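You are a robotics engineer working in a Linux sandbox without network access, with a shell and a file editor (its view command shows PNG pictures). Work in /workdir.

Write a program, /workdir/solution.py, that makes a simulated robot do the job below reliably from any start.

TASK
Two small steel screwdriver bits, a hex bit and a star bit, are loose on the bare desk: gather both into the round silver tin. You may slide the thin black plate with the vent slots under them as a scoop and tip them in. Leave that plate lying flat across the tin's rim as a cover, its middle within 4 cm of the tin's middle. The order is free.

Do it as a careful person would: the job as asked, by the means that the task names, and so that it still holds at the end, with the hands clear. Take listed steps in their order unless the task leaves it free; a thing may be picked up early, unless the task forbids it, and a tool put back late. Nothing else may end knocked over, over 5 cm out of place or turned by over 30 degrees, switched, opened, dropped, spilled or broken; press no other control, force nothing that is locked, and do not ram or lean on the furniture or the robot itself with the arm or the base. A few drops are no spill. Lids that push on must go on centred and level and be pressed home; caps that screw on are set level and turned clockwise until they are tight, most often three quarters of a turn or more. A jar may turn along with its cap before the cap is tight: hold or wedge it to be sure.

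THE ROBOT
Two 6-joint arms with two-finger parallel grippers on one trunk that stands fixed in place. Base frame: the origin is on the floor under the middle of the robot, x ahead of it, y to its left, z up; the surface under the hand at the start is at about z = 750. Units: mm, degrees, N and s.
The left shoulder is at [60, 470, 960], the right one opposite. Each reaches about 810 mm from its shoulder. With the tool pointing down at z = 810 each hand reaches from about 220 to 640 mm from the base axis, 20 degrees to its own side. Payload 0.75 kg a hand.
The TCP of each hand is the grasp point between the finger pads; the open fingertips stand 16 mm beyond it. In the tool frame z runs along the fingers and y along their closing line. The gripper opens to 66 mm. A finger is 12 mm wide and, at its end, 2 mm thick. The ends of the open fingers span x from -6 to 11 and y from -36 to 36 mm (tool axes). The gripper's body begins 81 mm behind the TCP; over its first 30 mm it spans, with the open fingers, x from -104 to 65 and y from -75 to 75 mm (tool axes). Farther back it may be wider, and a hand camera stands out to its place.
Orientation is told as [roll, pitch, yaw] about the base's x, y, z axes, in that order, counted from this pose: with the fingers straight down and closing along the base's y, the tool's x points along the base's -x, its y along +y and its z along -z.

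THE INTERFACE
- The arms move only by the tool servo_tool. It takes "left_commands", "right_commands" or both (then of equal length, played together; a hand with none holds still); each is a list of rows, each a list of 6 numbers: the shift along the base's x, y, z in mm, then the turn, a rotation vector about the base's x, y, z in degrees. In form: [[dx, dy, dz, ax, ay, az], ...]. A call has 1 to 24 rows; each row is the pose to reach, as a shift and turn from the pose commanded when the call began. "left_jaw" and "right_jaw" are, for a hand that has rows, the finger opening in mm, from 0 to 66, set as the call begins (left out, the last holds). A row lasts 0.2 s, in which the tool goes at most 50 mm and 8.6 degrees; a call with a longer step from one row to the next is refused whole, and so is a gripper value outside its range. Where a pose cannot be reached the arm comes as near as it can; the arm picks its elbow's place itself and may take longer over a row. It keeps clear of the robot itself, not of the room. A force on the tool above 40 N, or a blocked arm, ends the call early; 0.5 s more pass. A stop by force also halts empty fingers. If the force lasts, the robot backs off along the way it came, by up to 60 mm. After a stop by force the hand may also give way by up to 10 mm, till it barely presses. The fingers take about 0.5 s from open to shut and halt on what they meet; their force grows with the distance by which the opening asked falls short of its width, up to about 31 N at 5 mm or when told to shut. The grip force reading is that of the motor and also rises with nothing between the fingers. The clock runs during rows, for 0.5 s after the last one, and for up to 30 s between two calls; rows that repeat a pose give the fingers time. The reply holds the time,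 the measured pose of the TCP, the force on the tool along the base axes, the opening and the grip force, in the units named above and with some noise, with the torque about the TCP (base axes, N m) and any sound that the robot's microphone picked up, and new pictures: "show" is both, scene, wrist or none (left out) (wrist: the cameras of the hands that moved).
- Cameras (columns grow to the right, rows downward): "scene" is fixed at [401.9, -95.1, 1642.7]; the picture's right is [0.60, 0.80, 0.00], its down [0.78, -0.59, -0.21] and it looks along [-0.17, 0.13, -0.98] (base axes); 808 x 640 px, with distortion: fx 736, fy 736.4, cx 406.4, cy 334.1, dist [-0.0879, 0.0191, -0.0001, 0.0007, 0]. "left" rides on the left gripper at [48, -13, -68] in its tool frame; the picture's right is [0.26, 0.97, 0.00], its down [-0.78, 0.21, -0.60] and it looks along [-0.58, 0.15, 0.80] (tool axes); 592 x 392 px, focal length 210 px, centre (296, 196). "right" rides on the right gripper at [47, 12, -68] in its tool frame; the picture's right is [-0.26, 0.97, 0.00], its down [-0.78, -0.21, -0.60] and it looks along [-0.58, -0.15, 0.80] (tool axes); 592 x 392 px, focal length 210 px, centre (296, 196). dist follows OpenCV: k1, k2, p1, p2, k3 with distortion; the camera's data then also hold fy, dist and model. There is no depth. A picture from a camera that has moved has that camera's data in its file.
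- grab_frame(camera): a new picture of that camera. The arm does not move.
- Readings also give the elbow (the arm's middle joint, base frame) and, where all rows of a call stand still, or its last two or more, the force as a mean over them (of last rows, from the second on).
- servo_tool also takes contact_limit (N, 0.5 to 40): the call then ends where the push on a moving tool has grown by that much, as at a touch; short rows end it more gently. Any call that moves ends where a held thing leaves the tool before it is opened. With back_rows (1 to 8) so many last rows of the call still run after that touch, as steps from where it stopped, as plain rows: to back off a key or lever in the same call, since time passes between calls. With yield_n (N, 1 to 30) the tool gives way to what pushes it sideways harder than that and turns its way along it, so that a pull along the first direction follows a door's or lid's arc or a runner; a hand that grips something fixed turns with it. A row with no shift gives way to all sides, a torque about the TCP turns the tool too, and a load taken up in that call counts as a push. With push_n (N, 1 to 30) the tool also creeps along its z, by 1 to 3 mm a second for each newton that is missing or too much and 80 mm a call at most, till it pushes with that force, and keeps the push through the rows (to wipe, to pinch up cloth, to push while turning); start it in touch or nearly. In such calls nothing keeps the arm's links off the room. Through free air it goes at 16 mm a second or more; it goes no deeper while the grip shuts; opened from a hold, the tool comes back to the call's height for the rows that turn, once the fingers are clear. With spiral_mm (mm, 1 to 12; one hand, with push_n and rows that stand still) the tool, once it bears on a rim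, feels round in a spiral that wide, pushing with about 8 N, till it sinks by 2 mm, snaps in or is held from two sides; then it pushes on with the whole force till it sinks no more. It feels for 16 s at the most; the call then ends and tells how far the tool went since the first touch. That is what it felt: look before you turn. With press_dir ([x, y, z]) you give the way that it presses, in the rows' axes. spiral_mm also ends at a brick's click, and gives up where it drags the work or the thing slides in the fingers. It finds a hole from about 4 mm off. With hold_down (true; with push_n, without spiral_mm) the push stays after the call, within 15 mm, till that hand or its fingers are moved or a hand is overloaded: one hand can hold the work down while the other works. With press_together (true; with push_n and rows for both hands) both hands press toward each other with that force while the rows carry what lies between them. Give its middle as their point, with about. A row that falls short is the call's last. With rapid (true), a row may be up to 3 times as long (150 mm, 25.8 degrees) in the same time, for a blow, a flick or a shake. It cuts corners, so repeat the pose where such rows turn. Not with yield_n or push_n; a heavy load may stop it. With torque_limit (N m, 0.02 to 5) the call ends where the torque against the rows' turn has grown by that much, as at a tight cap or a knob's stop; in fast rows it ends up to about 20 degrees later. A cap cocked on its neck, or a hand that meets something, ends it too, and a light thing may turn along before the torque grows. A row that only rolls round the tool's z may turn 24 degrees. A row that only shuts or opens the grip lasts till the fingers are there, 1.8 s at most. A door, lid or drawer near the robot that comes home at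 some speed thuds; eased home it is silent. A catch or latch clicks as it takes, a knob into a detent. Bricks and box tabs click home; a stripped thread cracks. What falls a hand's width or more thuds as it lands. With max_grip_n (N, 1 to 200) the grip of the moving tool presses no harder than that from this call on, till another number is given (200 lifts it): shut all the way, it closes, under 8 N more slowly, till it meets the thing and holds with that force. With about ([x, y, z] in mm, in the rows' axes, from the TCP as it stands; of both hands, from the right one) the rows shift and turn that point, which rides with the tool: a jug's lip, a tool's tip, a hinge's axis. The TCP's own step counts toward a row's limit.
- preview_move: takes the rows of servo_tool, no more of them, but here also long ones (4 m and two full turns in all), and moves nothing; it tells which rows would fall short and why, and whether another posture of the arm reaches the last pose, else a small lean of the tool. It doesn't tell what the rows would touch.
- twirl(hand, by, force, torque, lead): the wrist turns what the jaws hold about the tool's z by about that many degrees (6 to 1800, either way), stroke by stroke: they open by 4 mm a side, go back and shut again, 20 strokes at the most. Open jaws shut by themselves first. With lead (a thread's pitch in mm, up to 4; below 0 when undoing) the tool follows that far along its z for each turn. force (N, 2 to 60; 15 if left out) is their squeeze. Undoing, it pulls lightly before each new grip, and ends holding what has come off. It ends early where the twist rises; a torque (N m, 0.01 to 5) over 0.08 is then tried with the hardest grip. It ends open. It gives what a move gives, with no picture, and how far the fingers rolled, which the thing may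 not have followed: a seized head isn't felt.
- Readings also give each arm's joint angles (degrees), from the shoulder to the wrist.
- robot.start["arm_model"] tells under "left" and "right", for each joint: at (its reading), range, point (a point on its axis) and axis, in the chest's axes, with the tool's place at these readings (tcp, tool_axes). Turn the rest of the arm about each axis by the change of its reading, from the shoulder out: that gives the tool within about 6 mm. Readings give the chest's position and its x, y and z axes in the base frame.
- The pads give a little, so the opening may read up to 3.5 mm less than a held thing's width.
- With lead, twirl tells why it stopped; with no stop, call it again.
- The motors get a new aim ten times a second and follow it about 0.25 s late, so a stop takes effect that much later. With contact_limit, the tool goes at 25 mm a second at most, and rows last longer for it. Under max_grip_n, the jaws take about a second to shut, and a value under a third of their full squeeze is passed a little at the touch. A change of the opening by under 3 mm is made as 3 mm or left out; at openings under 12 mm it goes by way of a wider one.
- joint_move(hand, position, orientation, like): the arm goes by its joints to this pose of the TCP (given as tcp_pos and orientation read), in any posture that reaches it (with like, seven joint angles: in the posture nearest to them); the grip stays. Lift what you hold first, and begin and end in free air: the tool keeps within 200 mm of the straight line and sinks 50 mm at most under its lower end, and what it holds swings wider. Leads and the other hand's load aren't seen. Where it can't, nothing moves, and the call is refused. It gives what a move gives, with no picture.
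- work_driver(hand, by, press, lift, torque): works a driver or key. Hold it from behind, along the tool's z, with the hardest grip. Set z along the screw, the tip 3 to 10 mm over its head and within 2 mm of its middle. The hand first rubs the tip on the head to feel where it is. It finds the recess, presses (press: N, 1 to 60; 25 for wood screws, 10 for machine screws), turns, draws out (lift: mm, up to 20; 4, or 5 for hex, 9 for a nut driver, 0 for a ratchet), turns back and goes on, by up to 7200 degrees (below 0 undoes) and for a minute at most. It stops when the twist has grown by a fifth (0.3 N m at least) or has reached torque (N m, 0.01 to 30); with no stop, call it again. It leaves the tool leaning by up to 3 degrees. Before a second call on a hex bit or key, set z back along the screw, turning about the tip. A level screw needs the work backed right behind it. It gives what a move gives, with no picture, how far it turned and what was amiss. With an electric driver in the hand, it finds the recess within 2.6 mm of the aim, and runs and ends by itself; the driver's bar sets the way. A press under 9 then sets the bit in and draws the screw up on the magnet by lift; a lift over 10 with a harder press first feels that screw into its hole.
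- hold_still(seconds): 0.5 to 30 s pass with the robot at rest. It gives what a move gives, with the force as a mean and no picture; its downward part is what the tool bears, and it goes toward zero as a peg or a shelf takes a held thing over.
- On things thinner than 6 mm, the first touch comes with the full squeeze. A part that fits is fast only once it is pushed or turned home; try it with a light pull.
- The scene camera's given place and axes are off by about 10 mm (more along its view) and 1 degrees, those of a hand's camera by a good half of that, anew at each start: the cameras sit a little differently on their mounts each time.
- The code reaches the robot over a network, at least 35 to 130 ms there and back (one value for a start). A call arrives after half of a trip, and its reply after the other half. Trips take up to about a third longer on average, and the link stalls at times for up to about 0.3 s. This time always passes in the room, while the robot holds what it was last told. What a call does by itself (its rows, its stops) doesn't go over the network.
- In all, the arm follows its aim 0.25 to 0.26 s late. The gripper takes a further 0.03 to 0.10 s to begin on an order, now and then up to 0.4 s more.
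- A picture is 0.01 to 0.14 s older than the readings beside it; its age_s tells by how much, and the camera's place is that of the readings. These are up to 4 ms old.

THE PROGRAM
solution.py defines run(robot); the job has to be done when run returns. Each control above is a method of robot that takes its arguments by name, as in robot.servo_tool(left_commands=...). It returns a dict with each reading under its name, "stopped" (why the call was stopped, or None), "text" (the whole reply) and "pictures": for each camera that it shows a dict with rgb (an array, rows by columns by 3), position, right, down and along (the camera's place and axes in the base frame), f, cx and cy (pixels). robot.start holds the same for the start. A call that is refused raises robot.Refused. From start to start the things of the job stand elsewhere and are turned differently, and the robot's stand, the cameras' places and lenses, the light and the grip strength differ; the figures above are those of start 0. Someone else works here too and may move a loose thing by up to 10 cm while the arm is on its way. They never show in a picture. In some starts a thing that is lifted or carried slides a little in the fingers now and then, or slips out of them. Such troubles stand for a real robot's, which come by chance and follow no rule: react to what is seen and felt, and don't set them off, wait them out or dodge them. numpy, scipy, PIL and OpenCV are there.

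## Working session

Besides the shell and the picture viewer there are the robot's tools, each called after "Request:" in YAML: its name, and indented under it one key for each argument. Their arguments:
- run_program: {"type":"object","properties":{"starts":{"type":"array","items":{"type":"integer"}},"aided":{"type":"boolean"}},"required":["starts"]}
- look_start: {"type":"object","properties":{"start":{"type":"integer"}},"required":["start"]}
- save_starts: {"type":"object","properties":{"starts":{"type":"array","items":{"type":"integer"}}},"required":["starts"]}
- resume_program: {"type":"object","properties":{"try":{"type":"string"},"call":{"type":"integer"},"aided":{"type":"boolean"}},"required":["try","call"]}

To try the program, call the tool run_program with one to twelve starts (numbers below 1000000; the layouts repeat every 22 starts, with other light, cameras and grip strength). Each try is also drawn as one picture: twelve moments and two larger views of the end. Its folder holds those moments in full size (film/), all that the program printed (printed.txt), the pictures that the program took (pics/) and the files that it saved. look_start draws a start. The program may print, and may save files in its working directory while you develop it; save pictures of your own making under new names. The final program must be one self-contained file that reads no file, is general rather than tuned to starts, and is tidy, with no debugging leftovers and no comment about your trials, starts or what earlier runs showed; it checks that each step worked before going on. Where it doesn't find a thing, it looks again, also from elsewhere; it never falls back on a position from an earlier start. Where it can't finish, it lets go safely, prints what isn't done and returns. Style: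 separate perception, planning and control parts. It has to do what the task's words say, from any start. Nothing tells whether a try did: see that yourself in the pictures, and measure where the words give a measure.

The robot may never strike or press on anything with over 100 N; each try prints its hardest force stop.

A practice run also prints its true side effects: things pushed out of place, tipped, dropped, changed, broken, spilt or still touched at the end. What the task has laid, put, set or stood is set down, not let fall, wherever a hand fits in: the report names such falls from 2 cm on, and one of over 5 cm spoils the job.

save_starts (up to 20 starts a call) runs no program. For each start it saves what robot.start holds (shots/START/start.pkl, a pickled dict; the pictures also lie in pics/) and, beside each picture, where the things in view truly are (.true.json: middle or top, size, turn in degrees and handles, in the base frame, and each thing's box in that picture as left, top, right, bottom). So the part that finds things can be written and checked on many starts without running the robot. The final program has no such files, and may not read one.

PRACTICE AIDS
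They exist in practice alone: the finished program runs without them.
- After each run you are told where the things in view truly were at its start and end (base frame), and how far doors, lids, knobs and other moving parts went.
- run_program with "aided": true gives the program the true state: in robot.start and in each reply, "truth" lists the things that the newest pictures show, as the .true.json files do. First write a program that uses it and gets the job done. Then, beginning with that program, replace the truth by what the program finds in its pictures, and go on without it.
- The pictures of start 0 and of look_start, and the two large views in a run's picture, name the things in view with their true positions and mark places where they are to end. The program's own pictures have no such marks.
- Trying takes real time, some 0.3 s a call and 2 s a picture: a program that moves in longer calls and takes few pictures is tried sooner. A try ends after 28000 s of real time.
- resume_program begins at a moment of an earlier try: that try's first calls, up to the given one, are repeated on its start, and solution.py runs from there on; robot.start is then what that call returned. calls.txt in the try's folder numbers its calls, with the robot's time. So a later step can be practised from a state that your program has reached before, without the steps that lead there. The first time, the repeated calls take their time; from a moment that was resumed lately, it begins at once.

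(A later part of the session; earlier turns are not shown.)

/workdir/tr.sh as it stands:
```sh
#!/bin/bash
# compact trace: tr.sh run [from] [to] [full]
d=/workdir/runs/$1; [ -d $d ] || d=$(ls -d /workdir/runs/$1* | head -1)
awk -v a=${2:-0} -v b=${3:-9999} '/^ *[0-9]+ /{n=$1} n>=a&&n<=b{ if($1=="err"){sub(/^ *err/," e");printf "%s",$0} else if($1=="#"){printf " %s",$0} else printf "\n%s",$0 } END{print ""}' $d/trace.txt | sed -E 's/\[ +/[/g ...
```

Request:
run_program:
  starts: [3,4,5,6,7,8]

```text
start 3: the program ran to its end; ended at 144 s after 94 calls; force stops 0; side effects: none; picture: runs/012_start3/film.png
truly, at the start (base frame, mm): hex bit middle [446.0, -140.0, 752.0], turned -90.0 degrees; screw tin middle [338.0, -22.0, 764.0], turned 91.0 degrees; star bit middle [416.0, 50.0, 752.0], turned -90.0 degrees; memory cover middle [350.0, 130.0, 751.0], turned -90.0 degrees; stickered netbook right touchpad button middle [459.0, 181.0, 775.0], slid to -0.0 (shut 0.0, open 1.0); rubber pad middle [326.0, 6.0, 753.0], turned 176.0 degrees; stickered netbook left touchpad button middle [452.0, 221.0, 775.0], slid to -0.0 (shut 0.0, open 1.0); stickered netbook lid middle [548.0, 218.0, 782.0], turned to -0.0 degrees (shut 0.0, open 115.0); stickered netbook top cover middle [543.0, 217.0, 765.0], turned -80.0 degrees; stickered netbook middle [555.0, 219.0, 762.0], turned -80.0 degrees; plain netbook right touchpad button middle [304.0, 393.0, 775.0], slid to -0.0 (shut 0.0, open 1.0); dusting brush middle [418.0, -231.0, 756.0], turned 23.0 degrees; toothbrush middle [442.0, -283.0, 756.0], turned 21.0 degrees; plain netbook left touchpad button middle [285.0, 428.0, 775.0], slid to -0.0 (shut 0.0, open 1.0); plain netbook top cover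 middle [365.0, 449.0, 765.0], turned -61.0 degrees; plain netbook middle [370.0, 452.0, 761.0], turned -61.0 degrees
truly, at the end (base frame, mm): hex bit middle [331.0, -56.0, 754.0], turned 89.0 degrees; screw tin middle [338.0, -23.0, 764.0], turned 91.0 degrees; memory cover middle [340.0, -25.0, 778.0], turned -59.0 degrees; plain netbook left touchpad button middle [285.0, 428.0, 775.0], slid to -0.0 (shut 0.0, open 1.0); plain netbook right touchpad button middle [304.0, 393.0, 775.0], slid to -0.0 (shut 0.0, open 1.0); plain netbook top cover middle [365.0, 449.0, 765.0], turned -61.0 degrees; plain netbook middle [370.0, 452.0, 761.0], turned -61.0 degrees; spare netbook keyboard middle [385.0, -530.0, 752.0], turned -86.0 degrees; plain netbook power button middle [478.0, 389.0, 776.0], slid to -0.0 (shut 0.0, open 1.0); plain netbook lid middle [498.0, 522.0, 843.0], turned to 134.3 degrees (shut 0.0, open 115.0); toothbrush middle [442.0, -283.0, 756.0], turned 21.0 degrees; stickered netbook left touchpad button middle [452.0, 221.0, 775.0], slid to -0.0 (shut 0.0, open 1.0); dusting brush middle [418.0, -231.0, 756.0], turned 23.0 degrees; stickered netbook right touchpad button middle [459.0, 181.0, 775.0], slid to -0.0 (shut 0.0, open 1.0); long flat screwdriver middle [484.0, -316.0, 763.0], turned 30.0 degrees; stickered netbook lid middle [548.0, 218.0, 782.0], turned to -0.0 degrees (shut 0.0, open 115.0)
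truly, parts that move: stickered netbook right touchpad button slides from 0 (shut) to 1 (open) mm: -0 at the start, -0 to -0 on the way, -0 at the end; stickered netbook left touchpad button slides from 0 (shut) to 1 (open) mm: -0 at the start, -0 to -0 on the way, -0 at the end; stickered netbook lid turns from 0 (shut) to 115 (open) degrees: -0 at the start, -0 to -0 on the way, -0 at the end; plain netbook right touchpad button slides from 0 (shut) to 1 (open) mm: -0 at the start, -0 to -0 on the way, -0 at the end; plain netbook left touchpad button slides from 0 (shut) to 1 (open) mm: -0 at the start, -0 to -0 on the way, -0 at the end; plain netbook lid turns from 0 (shut) to 115 (open) degrees: 134.3 at the start, 134.3 to 134.3 on the way, 134.3 at the end; plain netbook power button slides from 0 (shut) to 1 (open) mm: -0 at the start, -0 to -0 on the way, -0 at the end; power supply switch turns from -12 (shut) to 12 (open) degrees: -12 at the start, -12 to -12 on the way, -12 at the end

start 4: the program ran to its end; ended at 222 s after 151 calls; force stops 0; side effects: none; picture: runs/012_start4/film.png
truly, at the start (base frame, mm): hex bit middle [496.0, -40.0, 752.0], turned -90.0 degrees; screw tin middle [429.0, 39.0, 764.0], turned 28.0 degrees; star bit middle [466.0, 150.0, 752.0], turned -90.0 degrees; memory cover middle [400.0, 230.0, 751.0], turned -90.0 degrees; dusting brush middle [468.0, -131.0, 756.0], turned 23.0 degrees; toothbrush middle [492.0, -183.0, 756.0], turned 21.0 degrees; rubber pad middle [448.0, 62.0, 753.0], turned 114.0 degrees; stickered netbook right touchpad button middle [509.0, 281.0, 775.0], slid to -0.0 (shut 0.0, open 1.0); stickered netbook left touchpad button middle [502.0, 321.0, 775.0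], slid to -0.0 (shut 0.0, open 1.0); long flat screwdriver middle [534.0, -216.0, 763.0], turned 30.0 degrees; plain netbook right touchpad button middle [354.0, 493.0, 775.0], slid to -0.0 (shut 0.0, open 1.0); stickered netbook lid middle [598.0, 318.0, 782.0], turned to -0.0 degrees (shut 0.0, open 115.0); stickered netbook top cover middle [593.0, 317.0, 765.0], turned -80.0 degrees; stickered netbook middle [605.0, 319.0, 762.0], turned -80.0 degrees; plain netbook left touchpad button middle [335.0, 528.0, 775.0], slid to -0.0 (shut 0.0, open 1.0); plain netbook power button middle [528.0, 489.0, 776.0], slid to -0.0 (shut 0.0, open 1.0)
truly, at the end (base frame, mm): screw tin middle [429.0, 38.0, 764.0], turned 28.0 degrees; star bit middle [417.0, 36.0, 755.0], turned -144.0 degrees; memory cover middle [430.0, 38.0, 778.0], turned -44.0 degrees; plain netbook right touchpad button middle [354.0, 493.0, 775.0], slid to -0.0 (shut 0.0, open 1.0); plain netbook left touchpad button middle [335.0, 528.0, 775.0], slid to -0.0 (shut 0.0, open 1.0); plain netbook top cover middle [415.0, 549.0, 765.0], turned -61.0 degrees; spare netbook keyboard middle [435.0, -430.0, 752.0], turned -86.0 degrees; plain netbook middle [420.0, 552.0, 761.0], turned -61.0 degrees; plain netbook power button middle [528.0, 489.0, 776.0], slid to -0.0 (shut 0.0, open 1.0); toothbrush middle [492.0, -183.0, 756.0], turned 21.0 degrees; plain netbook lid middle [548.0, 622.0, 843.0], turned to 134.3 degrees (shut 0.0, open 115.0); stickered netbook top cover middle [593.0, 317.0, 765.0], turned -80.0 degrees; stickered netbook lid middle [598.0, 318.0, 782.0], turned to -0.0 degrees (shut 0.0, open 115.0)
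truly, parts that move: stickered netbook right touchpad button slides from 0 (shut) to 1 (open) mm: -0 at the start, -0 to -0 on the way, -0 at the end; stickered netbook left touchpad button slides from 0 (shut) to 1 (open) mm: -0 at the start, -0 to -0 on the way, -0 at the end; plain netbook right touchpad button slides from 0 (shut) to 1 (open) mm: -0 at the start, -0 to -0 on the way, -0 at the end; stickered netbook lid turns from 0 (shut) to 115 (open) degrees: -0 at the start, -0 to -0 on the way, -0 at the end; plain netbook left touchpad button slides from 0 (shut) to 1 (open) mm: -0 at the start, -0 to -0 on the way, -0 at the end; plain netbook power button slides from 0 (shut) to 1 (open) mm: -0 at the start, -0 to -0 on the way, -0 at the end; plain netbook lid turns from 0 (shut) to 115 (open) degrees: 134.3 at the start, 134.3 to 134.3 on the way, 134.3 at the end; power supply switch turns from -12 (shut) to 12 (open) degrees: -12 at the start, -12 to -12 on the way, -12 at the end
Trying again: the left arm was stopped: stopped in row 6 (left hand): the held thing left the tool; the commanded pose is now the measured one.
Trying again: the plate is no longer where it was.
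Trying again: the left arm was stopped: stopped in row 6 (left hand): the held thing left the tool; the commanded pose is now the measured one.

start 5: the program ran to its end; ended at 148 s after 99 calls; force stops 0; side effects: none; picture: runs/012_start5/film.png
truly, at the start (base frame, mm): hex bit middle [446.0, -140.0, 752.0], turned -90.0 degrees; screw tin middle [377.0, -37.0, 764.0], turned -5.0 degrees; star bit middle [416.0, 50.0, 752.0], turned -90.0 degrees; memory cover middle [350.0, 130.0, 751.0], turned -90.0 degrees; stickered netbook left touchpad button middle [452.0, 221.0, 775.0], slid to -0.0 (shut 0.0, open 1.0); stickered netbook right touchpad button middle [459.0, 181.0, 775.0], slid to -0.0 (shut 0.0, open 1.0); stickered netbook lid middle [548.0, 218.0, 782.0], turned to -0.0 degrees (shut 0.0, open 115.0); stickered netbook top cover middle [543.0, 217.0, 765.0], turned -80.0 degrees; dusting brush middle [418.0, -231.0, 756.0], turned 23.0 degrees; stickered netbook middle [555.0, 219.0, 762.0], turned -80.0 degrees; toothbrush middle [442.0, -283.0, 756.0], turned 21.0 degrees; rubber pad middle [406.0, -28.0, 753.0], turned 81.0 degrees; plain netbook right touchpad button middle [304.0, 393.0, 775.0], slid to -0.0 (shut 0.0, open 1.0); long flat screwdriver middle [484.0, -316.0, 763.0], turned 30.0 degrees; plain netbook top cover middle [365.0, 449.0, 765.0], turned -61.0 degrees; plain netbook left touchpad button middle [285.0, 428.0, 775.0], slid to -0.0 (shut 0.0, open 1.0)
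truly, at the end (base frame, mm): screw tin middle [377.0, -37.0, 764.0], turned -4.0 degrees; memory cover middle [376.0, -40.0, 778.0], turned -61.0 degrees; plain netbook right touchpad button middle [304.0, 393.0, 775.0], slid to -0.0 (shut 0.0, open 1.0); plain netbook top cover middle [365.0, 449.0, 765.0], turned -61.0 degrees; plain netbook middle [370.0, 452.0, 761.0], turned -61.0 degrees; spare netbook keyboard middle [385.0, -530.0, 752.0], turned -86.0 degrees; plain netbook power button middle [478.0, 389.0, 776.0], slid to -0.0 (shut 0.0, open 1.0); plain netbook lid middle [498.0, 522.0, 843.0], turned to 134.3 degrees (shut 0.0, open 115.0); toothbrush middle [442.0, -283.0, 756.0], turned 21.0 degrees; stickered netbook left touchpad button middle [452.0, 221.0, 775.0], slid to -0.0 (shut 0.0, open 1.0); dusting brush middle [418.0, -231.0, 756.0], turned 23.0 degrees; stickered netbook right touchpad button middle [459.0, 181.0, 775.0], slid to -0.0 (shut 0.0, open 1.0); long flat screwdriver middle [484.0, -316.0, 763.0], turned 30.0 degrees; stickered netbook lid middle [548.0, 218.0, 782.0], turned to -0.0 degrees (shut 0.0, open 115.0); stickered netbook top cover middle [543.0, 217.0, 765.0], turned -80.0 degrees; stickered netbook middle [555.0, 219.0, 762.0], turned -80.0 degrees
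truly, parts that move: stickered netbook left touchpad button slides from 0 (shut) to 1 (open) mm: -0 at the start, -0 to -0 on the way, -0 at the end; stickered netbook right touchpad button slides from 0 (shut) to 1 (open) mm: -0 at the start, -0 to -0 on the way, -0 at the end; stickered netbook lid turns from 0 (shut) to 115 (open) degrees: -0 at the start, -0 to -0 on the way, -0 at the end; plain netbook right touchpad button slides from 0 (shut) to 1 (open) mm: -0 at the start, -0 to -0 on the way, -0 at the end; plain netbook left touchpad button slides from 0 (shut) to 1 (open) mm: -0 at the start, -0 to -0 on the way, -0 at the end; plain netbook lid turns from 0 (shut) to 115 (open) degrees: 134.3 at the start, 134.3 to 134.3 on the way, 134.3 at the end; plain netbook power button slides from 0 (shut) to 1 (open) mm: -0 at the start, -0 to -0 on the way, -0 at the end; power supply switch turns from -12 (shut) to 12 (open) degrees: -12 at the start, -12 to -12 on the way, -12 at the end

start 6: the program ran to its end; ended at 153 s after 104 calls; force stops 0; side effects: none; picture: runs/012_start6/film.png
truly, at the start (base frame, mm): hex bit middle [446.0, -90.0, 752.0], turned -90.0 degrees; screw tin middle [364.0, -46.0, 764.0], turned -133.0 degrees; star bit middle [416.0, 100.0, 752.0], turned -90.0 degrees; memory cover middle [350.0, 180.0, 751.0], turned -90.0 degrees; rubber pad middle [353.0, -74.0, 753.0], turned -48.0 degrees; stickered netbook right touchpad button middle [459.0, 231.0, 775.0], slid to -0.0 (shut 0.0, open 1.0); dusting brush middle [418.0, -181.0, 756.0], turned 23.0 degrees; stickered netbook left touchpad button middle [452.0, 271.0, 775.0], slid to -0.0 (shut 0.0, open 1.0); toothbrush middle [442.0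, -233.0, 756.0], turned 21.0 degrees; stickered netbook lid middle [548.0, 268.0, 782.0], turned to -0.0 degrees (shut 0.0, open 115.0); stickered netbook top cover middle [543.0, 267.0, 765.0], turned -80.0 degrees; stickered netbook middle [555.0, 269.0, 762.0], turned -80.0 degrees; long flat screwdriver middle [484.0, -266.0, 763.0], turned 30.0 degrees; plain netbook right touchpad button middle [304.0, 443.0, 775.0], slid to -0.0 (shut 0.0, open 1.0); plain netbook left touchpad button middle [285.0, 478.0, 775.0], slid to -0.0 (shut 0.0, open 1.0); plain netbook top cover middle [365.0, 499.0, 765.0], turned -61.0 degrees
truly, at the end (base frame, mm): hex bit middle [356.0, -34.0, 754.0], turned -89.0 degrees; screw tin middle [366.0, -45.0, 764.0], turned -133.0 degrees; star bit middle [359.0, -49.0, 754.0], turned -136.0 degrees; memory cover middle [371.0, -42.0, 778.0], turned -49.0 degrees; plain netbook top cover middle [365.0, 499.0, 765.0], turned -61.0 degrees; plain netbook middle [370.0, 502.0, 761.0], turned -61.0 degrees; spare netbook keyboard middle [385.0, -480.0, 752.0], turned -86.0 degrees; stickered netbook left touchpad button middle [452.0, 271.0, 775.0], slid to -0.0 (shut 0.0, open 1.0); plain netbook power button middle [478.0, 439.0, 776.0], slid to -0.0 (shut 0.0, open 1.0); stickered netbook right touchpad button middle [459.0, 231.0, 775.0], slid to -0.0 (shut 0.0, open 1.0); toothbrush middle [442.0, -233.0, 756.0], turned 21.0 degrees; dusting brush middle [418.0, -181.0, 756.0], turned 23.0 degrees; stickered netbook lid middle [548.0, 268.0, 782.0], turned to -0.0 degrees (shut 0.0, open 115.0); stickered netbook top cover middle [543.0, 267.0, 765.0], turned -80.0 degrees; stickered netbook middle [555.0, 269.0, 762.0], turned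 -80.0 degrees; long flat screwdriver middle [484.0, -266.0, 763.0], turned 30.0 degrees
truly, parts that move: stickered netbook right touchpad button slides from 0 (shut) to 1 (open) mm: -0 at the start, -0 to -0 on the way, -0 at the end; stickered netbook left touchpad button slides from 0 (shut) to 1 (open) mm: -0 at the start, -0 to -0 on the way, -0 at the end; stickered netbook lid turns from 0 (shut) to 115 (open) degrees: -0 at the start, -0 to -0 on the way, -0 at the end; plain netbook right touchpad button slides from 0 (shut) to 1 (open) mm: -0 at the start, -0 to -0 on the way, -0 at the end; plain netbook left touchpad button slides from 0 (shut) to 1 (open) mm: -0 at the start, -0 to -0 on the way, -0 at the end; plain netbook lid turns from 0 (shut) to 115 (open) degrees: 134.3 at the start, 134.3 to 134.3 on the way, 134.3 at the end; plain netbook power button slides from 0 (shut) to 1 (open) mm: -0 at the start, -0 to -0 on the way, -0 at the end; power supply switch turns from -12 (shut) to 12 (open) degrees: -12 at the start, -12 to -12 on the way, -12 at the end

start 7: the program ran to its end; ended at 137 s after 96 calls; force stops 0; side effects: none; picture: runs/012_start7/film.png
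truly, at the start (base frame, mm): hex bit middle [446.0, -140.0, 752.0], turned -90.0 degrees; screw tin middle [341.0, -27.0, 764.0], turned -24.0 degrees; star bit middle [416.0, 50.0, 752.0], turned -90.0 degrees; memory cover middle [350.0, 130.0, 751.0], turned -90.0 degrees; stickered netbook right touchpad button middle [459.0, 181.0, 775.0], slid to -0.0 (shut 0.0, open 1.0); stickered netbook left touchpad button middle [452.0, 221.0, 775.0], slid to -0.0 (shut 0.0, open 1.0); rubber pad middle [371.0, -28.0, 753.0], turned 61.0 degrees; dusting brush middle [418.0, -231.0, 756.0], turned 23.0 degrees; stickered netbook lid middle [548.0, 218.0, 782.0], turned to -0.0 degrees (shut 0.0, open 115.0); stickered netbook top cover middle [543.0, 217.0, 765.0], turned -80.0 degrees; stickered netbook middle [555.0, 219.0, 762.0], turned -80.0 degrees; toothbrush middle [442.0, -283.0, 756.0], turned 21.0 degrees; plain netbook right touchpad button middle [304.0, 393.0, 775.0], slid to -0.0 (shut 0.0, open 1.0); long flat screwdriver middle [484.0, -316.0, 763.0], turned 30.0 degrees; plain netbook power button middle [478.0, 389.0, 776.0], slid to -0.0 (shut 0.0, open 1.0); plain netbook left touchpad button middle [285.0, 428.0, 775.0], slid to -0.0 (shut 0.0, open 1.0)
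truly, at the end (base frame, mm): hex bit middle [335.0, -38.0, 754.0], turned -90.0 degrees; screw tin middle [341.0, -27.0, 764.0], turned -24.0 degrees; memory cover middle [342.0, -31.0, 778.0], turned -63.0 degrees; plain netbook left touchpad button middle [285.0, 428.0, 775.0], slid to -0.0 (shut 0.0, open 1.0); plain netbook right touchpad button middle [304.0, 393.0, 775.0], slid to -0.0 (shut 0.0, open 1.0); plain netbook top cover middle [365.0, 449.0, 765.0], turned -61.0 degrees; plain netbook middle [370.0, 452.0, 761.0], turned -61.0 degrees; spare netbook keyboard middle [385.0, -530.0, 752.0], turned -86.0 degrees; plain netbook lid middle [498.0, 522.0, 843.0], turned to 134.3 degrees (shut 0.0, open 115.0); plain netbook power button middle [478.0, 389.0, 776.0], slid to -0.0 (shut 0.0, open 1.0); toothbrush middle [442.0, -283.0, 756.0], turned 21.0 degrees; dusting brush middle [418.0, -231.0, 756.0], turned 23.0 degrees; long flat screwdriver middle [484.0, -316.0, 763.0], turned 30.0 degrees; stickered netbook lid middle [548.0, 218.0, 782.0], turned to -0.0 degrees (shut 0.0, open 115.0); stickered netbook top cover middle [543.0, 217.0, 765.0], turned -80.0 degrees; stickered netbook middle [555.0, 219.0, 762.0], turned -80.0 degrees
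truly, parts that move: stickered netbook right touchpad button slides from 0 (shut) to 1 (open) mm: -0 at the start, -0 to -0 on the way, -0 at the end; stickered netbook left touchpad button slides from 0 (shut) to 1 (open) mm: -0 at the start, -0 to -0 on the way, -0 at the end; stickered netbook lid turns from 0 (shut) to 115 (open) degrees: -0 at the start, -0 to -0 on the way, -0 at the end; plain netbook right touchpad button slides from 0 (shut) to 1 (open) mm: -0 at the start, -0 to -0 on the way, -0 at the end; plain netbook power button slides from 0 (shut) to 1 (open) mm: -0 at the start, -0 to -0 on the way, -0 at the end; plain netbook left touchpad button slides from 0 (shut) to 1 (open) mm: -0 at the start, -0 to -0 on the way, -0 at the end; plain netbook lid turns from 0 (shut) to 115 (open) degrees: 134.3 at the start, 134.3 to 134.3 on the way, 134.3 at the end; power supply switch turns from -12 (shut) to 12 (open) degrees: -12 at the start, -12 to -12 on the way, -12 at the end

start 8: the program ran to its end; ended at 508 s after 388 calls; force stops 1, the hardest at 40 N; side effects: none; picture: runs/012_start8/film.png
truly, at the start (base frame, mm): hex bit middle [446.0, -140.0, 752.0], turned -90.0 degrees; screw tin middle [425.0, -61.0, 764.0], turned 92.0 degrees; star bit middle [416.0, 50.0, 752.0], turned -90.0 degrees; memory cover middle [350.0, 130.0, 751.0], turned -90.0 degrees; dusting brush middle [418.0, -231.0, 756.0], turned 23.0 degrees; toothbrush middle [442.0, -283.0, 756.0], turned 21.0 degrees; stickered netbook left touchpad button middle [452.0, 221.0, 775.0], slid to -0.0 (shut 0.0, open 1.0); long flat screwdriver middle [484.0, -316.0, 763.0], turned 30.0 degrees; rubber pad middle [413.0, -33.0, 753.0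], turned 177.0 degrees; stickered netbook lid middle [548.0, 218.0, 782.0], turned to -0.0 degrees (shut 0.0, open 115.0); stickered netbook top cover middle [543.0, 217.0, 765.0], turned -80.0 degrees; stickered netbook middle [555.0, 219.0, 762.0], turned -80.0 degrees; plain netbook right touchpad button middle [304.0, 393.0, 775.0], slid to -0.0 (shut 0.0, open 1.0); charging plug middle [636.0, -210.0, 756.0], turned 8.0 degrees; plain netbook left touchpad button middle [285.0, 428.0, 775.0], slid to -0.0 (shut 0.0, open 1.0); plain netbook power button middle [478.0, 390.0, 776.0], slid to -0.0 (shut 0.0, open 1.0)
truly, at the end (base frame, mm): screw tin middle [431.0, -69.0, 764.0], turned 91.0 degrees; star bit middle [419.0, -76.0, 754.0], turned -145.0 degrees; memory cover middle [428.0, -60.0, 778.0], turned -55.0 degrees; plain netbook left touchpad button middle [285.0, 428.0, 775.0], slid to -0.0 (shut 0.0, open 1.0); plain netbook right touchpad button middle [304.0, 393.0, 775.0], slid to -0.0 (shut 0.0, open 1.0); plain netbook top cover middle [365.0, 449.0, 765.0], turned -61.0 degrees; plain netbook middle [370.0, 452.0, 761.0], turned -61.0 degrees; spare netbook keyboard middle [385.0, -530.0, 752.0], turned -86.0 degrees; plain netbook power button middle [478.0, 390.0, 776.0], slid to -0.0 (shut 0.0, open 1.0); plain netbook lid middle [498.0, 522.0, 843.0], turned to 134.3 degrees (shut 0.0, open 115.0); toothbrush middle [442.0, -283.0, 756.0], turned 21.0 degrees; stickered netbook left touchpad button middle [452.0, 221.0, 775.0], slid to -0.0 (shut 0.0, open 1.0); dusting brush middle [418.0, -231.0, 756.0], turned 23.0 degrees; stickered netbook right touchpad button middle [459.0, 182.0, 775.0], slid to -0.0 (shut 0.0, open 1.0); long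 flat screwdriver middle [484.0, -316.0, 763.0], turned 30.0 degrees; stickered netbook lid middle [548.0, 218.0, 782.0], turned to -0.0 degrees (shut 0.0, open 115.0)
truly, parts that move: stickered netbook left touchpad button slides from 0 (shut) to 1 (open) mm: -0 at the start, -0 to -0 on the way, -0 at the end; stickered netbook lid turns from 0 (shut) to 115 (open) degrees: -0 at the start, -0 to -0 on the way, -0 at the end; plain netbook right touchpad button slides from 0 (shut) to 1 (open) mm: -0 at the start, -0 to -0 on the way, -0 at the end; plain netbook left touchpad button slides from 0 (shut) to 1 (open) mm: -0 at the start, -0 to -0 on the way, -0 at the end; plain netbook power button slides from 0 (shut) to 1 (open) mm: -0 at the start, -0 to -0 on the way, -0 at the end; plain netbook lid turns from 0 (shut) to 115 (open) degrees: 134.3 at the start, 134.3 to 134.3 on the way, 134.3 at the end; stickered netbook right touchpad button slides from 0 (shut) to 1 (open) mm: -0 at the start, -0 to -0 on the way, -0 at the end; power supply switch turns from -12 (shut) to 12 (open) degrees: -12 at the start, -12 to -12 on the way, -12 at the end
Trying again: the fingertips do not come level beside the plate.
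Trying again: the left arm was stopped: stopped in row 1 (left hand): the force on the tool passed its limit at 40 N (the readings are from after the stop); the commanded pose is now the measured one.
Trying again: the left arm was stopped: stopped in row 6 (left hand): the held thing left the tool; the commanded pose is now the measured one.
Trying again: the left arm was stopped: stopped in row 5 (left hand): the held thing left the tool; the commanded pose is now the measured one.
Trying again: the fingertips do not meet the plate.
Trying again: the left arm was stopped: stopped in row 6 (left hand): the held thing left the tool; the commanded pose is now the measured one.
```

```bash
cd /workdir; ./tr.sh 012_start8 55 400 | cut -c1-220 | head -190
```

```text
 58 picture left # find_tin [424.3 -58.8 779.1] y0 s0.94 # fit_rim [424.9 -58.9 779.8] y-0 n[1.1 0.2] 120/120 # count_bits_in_tin 2
 61 picture scene # find_plate [346 130 751.5]] y0 s0.91 # plan_plate_grasp P(p-30 a0 c4.0) # plan_plate_grasp P(p-30 a-10 c10.0)
 65 picture left # find_tin [424 -60 779.1] y0 s0.98 # fit_rim [424.9 -59 780] y-0 n[1.1 0.2] 119/120 # count_bits_in_tin 2
 69 picture left # find_plate [348 128 753.6]] y89 n[0.8 0.5] 138/138 # measure_plate [349.4 130.9 753.2]] # covers False # plan_plate_grasp P(p-25 a0 c5.0) # plan_plate_shift None # plan_plate_grasp P(p-25 a0 c5.0)
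 73 picture left # refit_plate [351.8 131.3 753.9]] 114/114
 78 picture left # refit_plate [352 131.5 753.6]] 121/121
 81 picture left # refit_plate [352 131.6 753.7]] 113/113 # grip error [3 4.8 0.9]
 83 picture left # refit_plate [352 131.4 753.9]] 110/110
 86 picture left # refit_plate [351.9 131.7 753.6]] 120/120
 92 picture left # refit_plate [352.3 131.6 753.6]] 120/120 # grip error [1.5 0.4 0.7]
 93 l p[353 131.2 775.4] o[0.7 -25.4 -91.1] Fz-10.1 w66.0 e [-0.7 0.4 -7.2]
 94 picture left # refit_plate [352 131.5 753.8]] 117/118
 96 picture left # refit_plate [352.1 131.6 753.9]] 123/123
102 picture left # refit_plate [352.4 131.6 753.6]] 126/126 # grip error [-0.6 0.4 0.7]
103 l p[349.6 135.3 772.3] o[0 -24.7 -90.5] Fz-10.3 w66.0 e [-2.1 2.7 -10.3]
104 picture left # refit_plate [352.1 131.5 753.7]] 132/132
107 picture left # refit_plate [351.8 131.6 753.8]] 118/118
114 picture left # refit_plate [352.5 131.5 753.6]] 115/115 # grip error [3.5 0.6 1.1]
115 l p[353.8 131.2 774.4] o[1 -25.7 -91.1] Fz-9.8 w66.0 e [-2.1 1.9 -8.4]
 #!! Trying again: the fingertips do not come level beside the plate.
118 picture scene # find_plate [346 130 751.5]] y0 s0.90 # plan_plate_grasp P(p-30 a0 c4.0) # plan_plate_grasp P(p-30 a-10 c10.0)
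119 l p[320.6 170.8 948.8] o[-2.7 -10.3 -27.2] Fz-0.3 w66.0 e [-0.9 -1.4 6.5]
122 picture left # find_tin [426 -60 779.1] y0 s0.98 # fit_rim [425 -58.9 779.9] y0 n[1.3 -0] 120/120 # count_bits_in_tin 2
127 picture left # find_plate [348 128 753.6]] y89 n[0.8 0.6] 138/138 # measure_plate [349.1 130.8 753.3]] # covers False # plan_plate_grasp P(p-25 a0 c5.0) # plan_plate_shift None # plan_plate_grasp P(p-25 a0 c5.0)
129 picture left # refit_plate [351.9 131.2 754.4]] 114/114
134 picture left # refit_plate [352.3 131.5 754.1]] 123/123
139 picture left # refit_plate [352.2 131.6 753.7]] 127/127 # grip error [0.7 0.2 0.4]
140 l p[350.3 132.1 770.6] o[0.7 -26.2 -91] Fz-0.1 w56.9 stopped in row 1 (left hand): the force on the tool passed its limit at 40 N (the readings are from after the stop); the commanded pose is now the measured one 
 #!! Trying again: the left arm was stopped: stopped in row 1 (left hand): the force on the tool passed its limit at 40 N (the readings are from after the stop); the commanded pose is now the measured one.
144 picture scene # find_plate [346 128 751.5]] y0 s0.90 # plan_plate_grasp P(p-30 a0 c4.0) # plan_plate_grasp P(p-30 a-10 c10.0)
148 picture left # find_tin [426 -60 779.1] y0 s0.97 # fit_rim [425.2 -58.9 780.4] y-0 n[1.5 0.1] 120/120 # count_bits_in_tin 2
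152 picture left # find_plate [346 128 753.6]] y90 n[0.7 0.4] 138/138 # measure_plate [347.9 129.8 753.2]] # covers False # plan_plate_grasp P(p-25 a0 c5.0) # plan_plate_shift None # plan_plate_grasp P(p-25 a0 c5.0)
155 picture left # refit_plate [350.7 130.2 753.9]] 110/110
158 picture left # refit_plate [350.7 130.4 754]] 119/119
163 picture left # refit_plate [351 130.4 753.8]] 127/127 # grip error [-0.6 0.1 -0.5]
164 l p[350.2 133.2 773.1] o[0.2 -25.5 -90.4] Fz-11.0 w66.0 e [-0.1 1.3 -9.3]
165 picture left # refit_plate [350.7 130.4 753.8]] 127/127
169 picture left # refit_plate [350.5 130.5 753.8]] 122/122
175 picture left # refit_plate [350.9 130.3 753.8]] 125/125 # grip error [-2.3 0 0.1]
177 picture left # refit_plate [348.3 129.2 753.9]] 106/108
178 l p[349.1 130.6 806.8] o[0.5 -25 -90.2] Fz0.6 w47.2 stopped in row 6 (left hand): the held thing left the tool; the commanded pose is now the measured one 
 #!! Trying again: the left arm was stopped: stopped in row 6 (left hand): the held thing left the tool; the commanded pose is now the measured one.
183 l p[230.9 390.7 1013.9] o[0.4 0.5 0.1] Fz-8.7 w65.2 e [0.9 0.6 -6.1]
184 picture scene # find_plate [352 128 751.5]] y0 s0.90 # plan_plate_grasp P(p-30 a0 c4.0) # plan_plate_grasp P(p-30 a-10 c10.0)
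188 picture left # find_tin [426 -60 779.1] y0 s0.97 # fit_rim [425.1 -59.1 780.8] y-0 n[1 0.1] 120/120 # count_bits_in_tin 2
191 picture left # find_plate [356 132 753.6]] y88 n[0.7 0.5] 138/138 # measure_plate [355.3 129.6 753.3]] # covers False # plan_plate_grasp P(p-25 a0 c5.0) # plan_plate_shift None # plan_plate_grasp P(p-25 a0 c5.0)
193 picture left # refit_plate [358 130.1 754.3]] 112/112
197 picture left # refit_plate [357.9 130.2 753.7]] 119/119
202 picture left # refit_plate [358.5 130.3 753.7]] 121/122 # grip error [2.1 0.4 0.7]
203 l p[359.7 132 776] o[0.6 -25.4 -92.3] Fz-10.6 w65.2 e [-0.8 1.6 -6.7]
204 picture left # refit_plate [358 130.1 753.6]] 122/122
207 picture left # refit_plate [357.9 130.2 754]] 121/121
212 picture left # refit_plate [358.1 130.2 754]] 129/129 # grip error [-2.3 -0 -0.1]
214 picture left # refit_plate [355.7 129.1 754.4]] 108/110
219 l p[403.9 3.6 811.2] o[0.1 -25.4 -67.6] Fz0.6 w47.2 stopped in row 5 (left hand): the held thing left the tool; the commanded pose is now the measured one 
 #!! Trying again: the left arm was stopped: stopped in row 5 (left hand): the held thing left the tool; the commanded pose is now the measured one.
226 picture scene # find_plate [404 8 751.5] y120 s0.57
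229 picture left # find_plate [404 6 753.6]] y114 n[-7 18.3] 134/138 # measure_plate [400.7 7.4 771.5]] # covers False # plan_plate_grasp P(p-25 a0 c5.0) # plan_plate_shift [-20 25 0]
231 picture left # refit_plate [399.1 15.3 781.4]] 56/63
 #!! Trying again: the fingertips do not meet the plate.
240 picture scene # find_plate [404 8 751.5] y120 s0.57
243 picture left # find_plate [404 6 753.6]] y114 n[-6.8 18.2] 136/138 # measure_plate [400.6 7.2 771.2]] # covers False # plan_plate_grasp P(p-25 a0 c5.0) # plan_plate_shift [-20 25 0]
245 picture left # refit_plate [403.1 9 771.7]] 54/54
259 picture left # find_plate [403.1 2 753.6]] y114 n[-7.6 17.6] 131/138 # measure_plate [400 7.1 770.8]]
261 picture left # find_plate [404 5.1 753.6]] y114 n[-7.2 17.7] 136/138 # measure_plate [400.6 7.4 770.9]] # plan_plate_grasp P(p-25 a0 c5.0) # plan_plate_shift [-20 25 0]
263 picture left # refit_plate [402.8 8.9 771.2]] 53/53
278 picture left # find_plate [400.8 3.9 753.6]] y114 n[-6.4 17.8] 133/138 # measure_plate [399.9 6.8 769.6]]
280 picture left # find_plate [403.9 4.8 753.6]] y113 n[-7.1 17.4] 134/138 # measure_plate [400.3 7.6 770.8]] # plan_plate_grasp P(p-25 a0 c5.0) # plan_plate_shift [-20 25 0]
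283 picture left # refit_plate [403.3 7.9 769.4]] 62/66
297 picture left # find_plate [401.3 2.9 753.6]] y113 n[-5.6 17.4] 132/138 # measure_plate [400.3 5.7 768.9]]
299 picture left # find_plate [404.3 3.7 753.6]] y113 n[-6.3 17] 136/138 # measure_plate [400.3 6.7 770]] # plan_plate_grasp P(p-25 a0 c5.0) # plan_plate_shift [-20 25 0]
301 picture left # refit_plate [402.6 8 770.1]] 60/64
315 picture left # find_plate [400.6 5 753.6]] y113 n[-5.6 17.4] 132/138 # measure_plate [400.3 4.6 767.9]]
317 picture left # find_plate [404.3 2.6 753.6]] y113 n[-6.4 16.9] 134/138 # measure_plate [400.6 5.7 769.6]] # plan_plate_grasp P(p-25 a0 c5.0) # plan_plate_shift [-25 25 0]
319 picture left # refit_plate [401.8 9.1 772.5]] 57/65
333 picture left # find_plate [404.8 0.1 753.6]] y113 n[-5.8 17] 127/138 # measure_plate [400.3 4.2 768.4]]
335 picture left # find_plate [404.3 2.2 753.6]] y113 n[-6.1 16.3] 100/103 # measure_plate [400.3 4.7 769.1]] # plan_plate_grasp P(p-25 a0 c5.0) # plan_plate_shift [-25 25 0] # plan_plate_grasp P(p-15 a-30 c15.0)
337 picture left # refit_plate [403 7 769.4]] 99/104
342 picture left # refit_plate [403.3 7.4 769.5]] 93/103
348 picture left # refit_plate [403.1 7.7 769.1]] 122/138 # grip error [1 -5.1 -0.3]
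350 picture left # refit_plate [404.6 7.7 769.8]] 99/117
351 l p[390.7 37.8 810.8] o[-0.3 -32.6 -66] Fz0.2 w47.3 stopped in row 6 (left hand): the held thing left the tool; the commanded pose is now the measured one 
 #!! Trying again: the left arm was stopped: stopped in row 6 (left hand): the held thing left the tool; the commanded pose is now the measured one.
355 l p[228.6 389.6 1012.2] o[-0.1 0.8 0.4] Fz-6.4 w65.3 e [-1.4 -0.5 -7.8]
356 picture scene # find_plate [404 6 751.5] y120 s0.59
359 picture left # find_plate [404 6 753.6]] y116 n[-6.3 15.8] 103/105 # measure_plate [400.9 6.4 769]] # covers False # plan_plate_grasp P(p-25 a0 c5.0) # plan_plate_shift [-20 25 0] # plan_plate_grasp P(p-20 a-10 c8.0)
361 picture left # refit_plate [404.9 8 769]] 102/125
366 picture left # refit_plate [402.3 12.6 774.2]] 110/138
369 picture left # refit_plate [403.4 10.4 771.6]] 97/138 # grip error [-1.1 -3.3 1.3]
371 picture left # refit_plate [403.1 9.3 771.3]] 101/119
375 picture left # refit_plate [426.3 -59.8 797]] 109/121 # tin_has_left False
385 picture left # find_plate [459.1 -99.1 753.6]] y41 n[10.9 -20.1] 60/76 # find_plate [431.1 -57.1 780.6]] y124 n[0.5 0] 97/138 # find_plate [441.1 -73.1 769.8]] y124 n[0.5 0] # covers True
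388 picture scene
```

View /workdir/runs/012_start8/film.png

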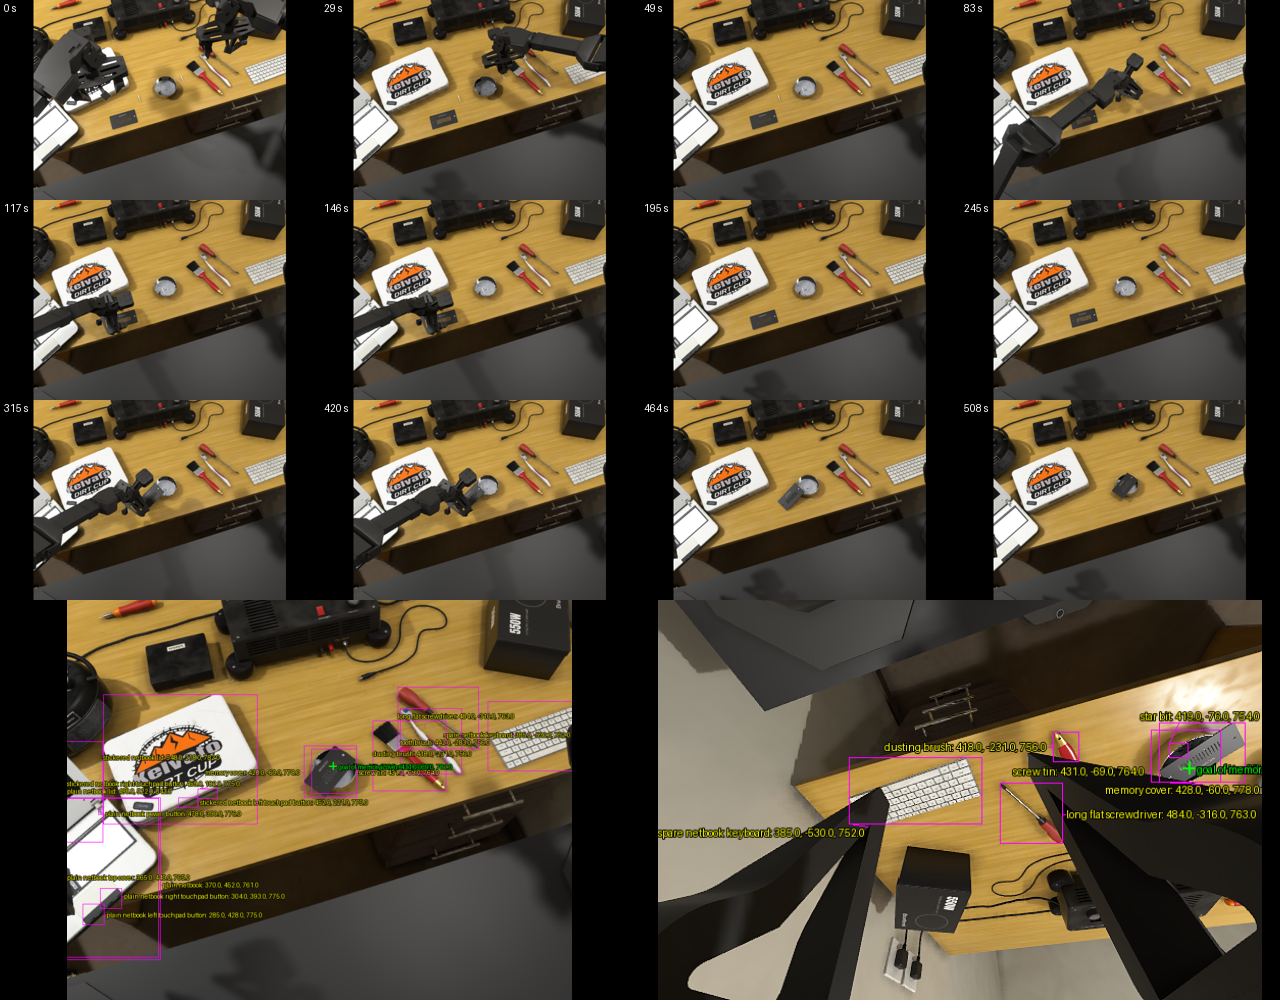

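```bash
cd /workdir; ./tr.sh 012_start8 70 93 full | cut -c1-170; ./tr.sh 012_start8 134 142 full | cut -c1-170;  ./tr.sh 012_start8 169 180 full | cut -c1-170; ./tr.sh 012_start8 207 260 full | cut -c1-170
```

```text
 70 l p[349.9 129.2 791.7] o[-0.8 -25.4 -91] Fz6.4 w66.0 e [0.3 -2.5 1.9]
 71 l p[349.3 132.7 788] o[-1 -25.7 -90.4] Fz4.8 w66.0 e [-0.3 1 -1.8]
 72 l p[349.5 132.8 788.7] o[-1.2 -25.3 -90.5] Fz-6.5 w66.0 e [-0.1 1.1 -1.1]
 73 picture left # refit_plate [351.8 131.3 753.9]] 114/114
 74 l p[352.7 130.1 776.5] o[0.8 -25.5 -90.9] Fz6.2 w66.0 e [1 -2 0]
 75 l p[349.7 132.3 775.4] o[0 -25.4 -91.1] Fz-6.8 w66.0 e [-2 0.2 -1.1]
 76 l p[351.7 133.2 775.2] o[0.3 -25.5 -90.5] Fz-8.6 w66.0 e [-0 1.1 -1.3]
 77 l p[352.9 132.7 775.9] o[0.5 -25.4 -90.5] Fz-8.9 w66.0 e [1.2 0.6 -0.6]
 78 picture left # refit_plate [352 131.5 753.6]] 121/121
 79 l p[355.1 130.2 776.5] o[1.5 -25.9 -90.9] Fz5.9 w66.0 e [2.2 -2.5 3.1]
 80 l p[354.8 129.8 775.1] o[1.5 -25.9 -90.9] Fz6.2 w66.0 e [-0.3 -0.4 1.1]
 81 picture left # refit_plate [352 131.6 753.7]] 113/113 # grip error [3 4.8 0.9]
 82 l p[353 130.9 785.1] o[0.8 -25.6 -90.7] Fz-10.8 w66.0 e [-1.8 1.1 -2]
 83 picture left # refit_plate [352 131.4 753.9]] 110/110
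 84 l p[351.1 133.6 777.2] o[0.6 -25.5 -90.8] Fz6.6 w66.0 e [-0.8 1.3 0.7]
 85 l p[352.7 132.5 775.3] o[0.7 -25.2 -90.9] Fz3.8 w66.0 e [0.8 0.2 -1.2]
 86 picture left # refit_plate [351.9 131.7 753.6]] 120/120
 87 l p[353.5 131.4 774.2] o[1 -25.5 -91] Fz6.9 w66.0 e [0.8 -1.1 1.4]
 88 l p[353.5 131.3 773] o[1 -25.5 -91] Fz6.8 w66.0 e [0 -0.1 1.3]
 89 l p[353.5 131.2 770.6] o[1 -25.5 -91.2] Fz8.9 w66.0 e [0 -0.1 0.1]
 90 l p[353.6 131 770.6] o[1.1 -25.5 -91.5] Fz16.0 w66.0 e [0.1 -0.2 2.5]
 91 l p[353.7 130.8 770.6] o[1.2 -25.6 -91.8] Fz21.1 w66.0 e [0.1 -0.2 2.5]
 92 picture left # refit_plate [352.3 131.6 753.6]] 120/120 # grip error [1.5 0.4 0.7]
 93 l p[353 131.2 775.4] o[0.7 -25.4 -91.1] Fz-10.1 w66.0 e [-0.7 0.4 -7.2]

134 picture left # refit_plate [352.3 131.5 754.1]] 123/123
135 l p[353 133.1 773.9] o[1 -26 -90.9] Fz6.0 w66.0 e [1.7 0.2 1.5]
136 l p[352.5 133.5 770.9] o[0.8 -25.9 -90.7] Fz6.2 w66.0 e [-0.5 0.4 -0.5]
137 l p[352.6 133.4 770.5] o[0.9 -26 -90.9] Fz10.0 w66.0 e [0.1 -0.1 2.1]
138 l p[352.8 133.3 770.4] o[0.9 -26.2 -91] Fz17.2 w66.0 e [0.2 -0.1 2.4]
139 picture left # refit_plate [352.2 131.6 753.7]] 127/127 # grip error [0.7 0.2 0.4]
140 l p[350.3 132.1 770.6] o[0.7 -26.2 -91] Fz-0.1 w56.9 stopped in row 1 (left hand): the force on the tool passed its limit at 40 N (the readings are from after the sto
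 #!! Trying again: the left arm was stopped: stopped in row 1 (left hand): the force on the tool passed its limit at 40 N (the readings are from after the stop); the comm
141 l p[349.2 132.8 770.5] o[0.3 -26 -91] Fz-0.4 w64.9 
142 l p[350.3 131.8 843.1] o[0.4 -26.2 -91.1] Fz-9.0 w64.9 e [1.1 -1 2.8]

169 picture left # refit_plate [350.5 130.5 753.8]] 122/122
170 l p[349.2 130.8 775.9] o[0.5 -25.4 -90.2] Fz5.2 w66.0 e [-0.1 -0.9 1.7]
171 l p[348.3 131.1 772.8] o[0.3 -25.3 -90.2] Fz6.2 w66.0 e [-0.9 0.3 -0.6]
172 l p[348.4 131 770.7] o[0.3 -25.3 -90.2] Fz6.1 w66.0 e [0.1 -0.1 0.4]
173 l p[348.5 130.8 770.4] o[0.4 -25.3 -90.5] Fz12.7 w66.0 e [0.1 -0.2 2.2]
174 l p[348.5 130.6 770.4] o[0.6 -25.4 -90.8] Fz17.3 w66.0 e [0 -0.2 2.5]
175 picture left # refit_plate [350.9 130.3 753.8]] 125/125 # grip error [-2.3 0 0.1]
176 l p[348.3 129.3 770.4] o[0.4 -25.6 -90.3] Fz12.1 w54.2 g33 
177 picture left # refit_plate [348.3 129.2 753.9]] 106/108
178 l p[349.1 130.6 806.8] o[0.5 -25 -90.2] Fz0.6 w47.2 stopped in row 6 (left hand): the held thing left the tool; the commanded pose is now the measured one 
 #!! Trying again: the left arm was stopped: stopped in row 6 (left hand): the held thing left the tool; the commanded pose is now the measured one.
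179 l p[349.2 130.6 806.8] o[0.5 -25 -90.3] Fz-0.7 w65.2 
180 l p[348.8 130.4 845.9] o[0.8 -25.4 -90.7] Fz-8.8 w65.2 e [-0.4 -0.2 5.5]

207 picture left # refit_plate [357.9 130.2 754]] 121/121
208 l p[356.4 131.1 774.6] o[0.8 -25.8 -92.6] Fz4.5 w65.2 e [-0.4 0.1 0.9]
209 l p[355.8 132.3 771.8] o[0.4 -25.6 -92.4] Fz5.4 w65.2 e [-0.6 1.2 -0.3]
210 l p[355.4 132.4 770.4] o[0.3 -25.5 -92.3] Fz12.2 w65.2 e [-0.4 0.1 1.1]
211 l p[355.7 132.2 770.5] o[0.5 -25.5 -92.5] Fz15.2 w65.8 e [0.3 -0.2 2.6]
212 picture left # refit_plate [358.1 130.2 754]] 129/129 # grip error [-2.3 -0 -0.1]
213 l p[355.8 130.8 770.5] o[0.4 -26 -92.4] Fz10.4 w54.2 g33 
214 picture left # refit_plate [355.7 129.1 754.4]] 108/110
215 l p[355.4 132.8 807.5] o[0.1 -25.3 -92.2] Fz-8.8 w54.2 g33 e [-0.4 2 -5.8]
216 l p[356.5 130.1 813.8] o[0.5 -26.2 -92.2] Fz-9.8 w54.2 g33 e [0.7 -0.7 0.5]
217 l p[360.8 115.7 815] o[0.6 -26.4 -89.9] Fz4.1 w54.2 g33 e [-0.8 -0.3 1.2]
218 l p[381.5 59 814.9] o[0.4 -25.8 -78.4] Fz3.9 w54.2 g33 e [-0.5 -0.6 1.3]
219 l p[403.9 3.6 811.2] o[0.1 -25.4 -67.6] Fz0.6 w47.2 stopped in row 5 (left hand): the held thing left the tool; the commanded pose is now the measured one 
 #!! Trying again: the left arm was stopped: stopped in row 5 (left hand): the held thing left the tool; the commanded pose is now the measured one.
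220 l p[404.3 3.3 811.1] o[0.2 -25.6 -67.6] Fz-0.1 w65.2 
221 l p[403 4.1 846.1] o[0 -25.5 -67.9] Fz-8.9 w65.2 e [-1.3 0.8 5.8]
222 l p[407.2 3.7 843.9] o[0.5 -26.4 -67.8] Fz4.9 w65.2 e [2.9 0.4 3.6]
223 l p[404 5.8 836.6] o[0.3 -25 -67.2] Fz2.2 w65.2 e [-0.3 2.5 -3.7]
224 l p[403.2 2.3 840.9] o[-0.2 -25.4 -67.6] Fz-6.4 w65.2 e [-1.1 -1 0.6]
225 l p[228.1 389.7 1017.1] o[0.2 0.1 -0.1] Fz1.6 w65.2 e [-1.9 -0.4 -2.9]
226 picture scene # find_plate [404 8 751.5] y120 s0.57
227 l p[395.4 18.6 884.1] o[-0.3 -4.9 -59.5] Fz-1.6 w65.2 e [-1.2 -2.2 3]
228 l p[398.2 23.7 852.3] o[0.1 -4.8 -60.3] Fz5.8 w65.2 e [1.6 2.9 1.2]
229 picture left # find_plate [404 6 753.6]] y114 n[-7 18.3] 134/138 # measure_plate [400.7 7.4 771.5]] # covers False # plan_plate_grasp P(p-25 a0 c5.0) # plan_plate_shi
230 l p[388.6 36.7 797.7] o[0 -24.7 -65.9] Fz-7.9 w14.4 e [-0.2 -0.4 -2.2]
231 picture left # refit_plate [399.1 15.3 781.4]] 56/63
232 l p[396.1 47.6 789.8] o[-0.1 -25.3 -65.8] Fz4.7 w14.4 e [-1.4 -0.2 -1.6]
233 l p[395.6 48.8 786.2] o[-0.3 -25 -65.8] Fz5.1 w14.4 e [-0.5 1.2 -1.1]
234 l p[395.6 49 783.8] o[-0.3 -25 -65.7] Fz6.4 w14.4 e [0 0.2 0.1]
235 l p[395.8 48.9 782.5] o[-0.3 -25 -65.6] Fz6.0 w14.4 e [0.2 -0.1 1.2]
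236 l p[395.9 48.9 779.1] o[-0.3 -25 -65.6] Fz5.5 w14.4 e [0.1 0 -0.9]
237 l p[395.8 49 776.9] o[-0.3 -25 -65.6] Fz5.1 w14.4 e [-0.1 0.1 0.3]
 #!! Trying again: the fingertips do not meet the plate.
238 l p[396.6 49.8 839.9] o[-0.2 -24.8 -65.5] Fz-10.1 w14.4 e [0.8 0.8 -0.3]
239 l p[228.3 388.2 1016.6] o[0.8 0.6 -0.1] Fz-7.7 w66.0 e [-1.7 -1.9 -3.4]
240 picture scene # find_plate [404 8 751.5] y120 s0.57
241 l p[397.9 21.7 883.8] o[-0.6 -5.6 -60] Fz-1.4 w66.0 e [1.3 0.9 2.7]
242 l p[395.6 20.9 851] o[-0.1 -5.1 -60.1] Fz5.3 w66.0 e [-1 0.1 -0.1]
243 picture left # find_plate [404 6 753.6]] y114 n[-6.8 18.2] 136/138 # measure_plate [400.6 7.2 771.2]] # covers False # plan_plate_grasp P(p-25 a0 c5.0) # plan_plate_s
244 l p[388.3 35.8 799.4] o[-0.3 -24.8 -65.4] Fz-6.9 w13.9 e [-0.6 -1.1 -0.3]
245 picture left # refit_plate [403.1 9 771.7]] 54/54
246 l p[390.7 40.8 784.8] o[0.1 -24.7 -65.8] Fz6.0 w13.9 e [-1.4 1.9 -0]
247 l p[391.6 40.7 782.9] o[0.2 -25 -65.8] Fz5.6 w13.9 e [0.9 -0.1 0.6]
248 l p[391.4 41.4 779] o[0.1 -24.8 -65.8] Fz5.6 w13.9 e [-0.2 0.7 -1.4]
249 l p[391.7 41.3 776.2] o[0.1 -24.8 -65.8] Fz5.9 w13.9 e [0.3 -0.1 -0.3]
250 l p[392 41.2 775.8] o[0.1 -25 -65.8] Fz8.0 w13.9 e [0.3 -0.1 2.1]
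251 l p[392.3 40.9 775.7] o[0.1 -25 -65.8] Fz11.6 w14.0 e [0.3 -0.3 2.4]
252 l p[392.6 44 774.9] o[0.3 -25.6 -65.9] Fz-5.7 w13.9 e [4.3 -1.9 1.2]
253 l p[385.1 53.7 770.3] o[0.1 -24.7 -65.7] Fz-8.8 w13.9 e [0.8 2.8 -4.9]
254 l p[379.2 56 774.2] o[0.1 -24.6 -66.2] Fz-8.8 w13.9 e [-1.1 0.1 -1]
255 l p[375.6 60.4 775.5] o[-0.1 -25.1 -65.5] Fz-8.6 w13.9 e [-0.7 -0.5 0.3]
256 l p[372.5 66.7 775.3] o[0.3 -24.9 -65.6] Fz-8.7 w13.9 e [0.2 0.8 0.1]
257 l p[371.8 67.8 824.5] o[0.5 -24.8 -66] Fz-9.4 w13.9 e [-0.7 1.1 -0.7]
258 l p[376.7 47.3 852] o[0 -5.4 -65.7] Fz0.2 w66.0 e [-0.3 -0.2 0.9]
259 picture left # find_plate [403.1 2 753.6]] y114 n[-7.6 17.6] 131/138 # measure_plate [400 7.1 770.8]]
260 l p[395 19.7 850.2] o[0.1 -4.8 -65.7] Fz-0.5 w66.0 e [1 -0.9 -0.9]
```

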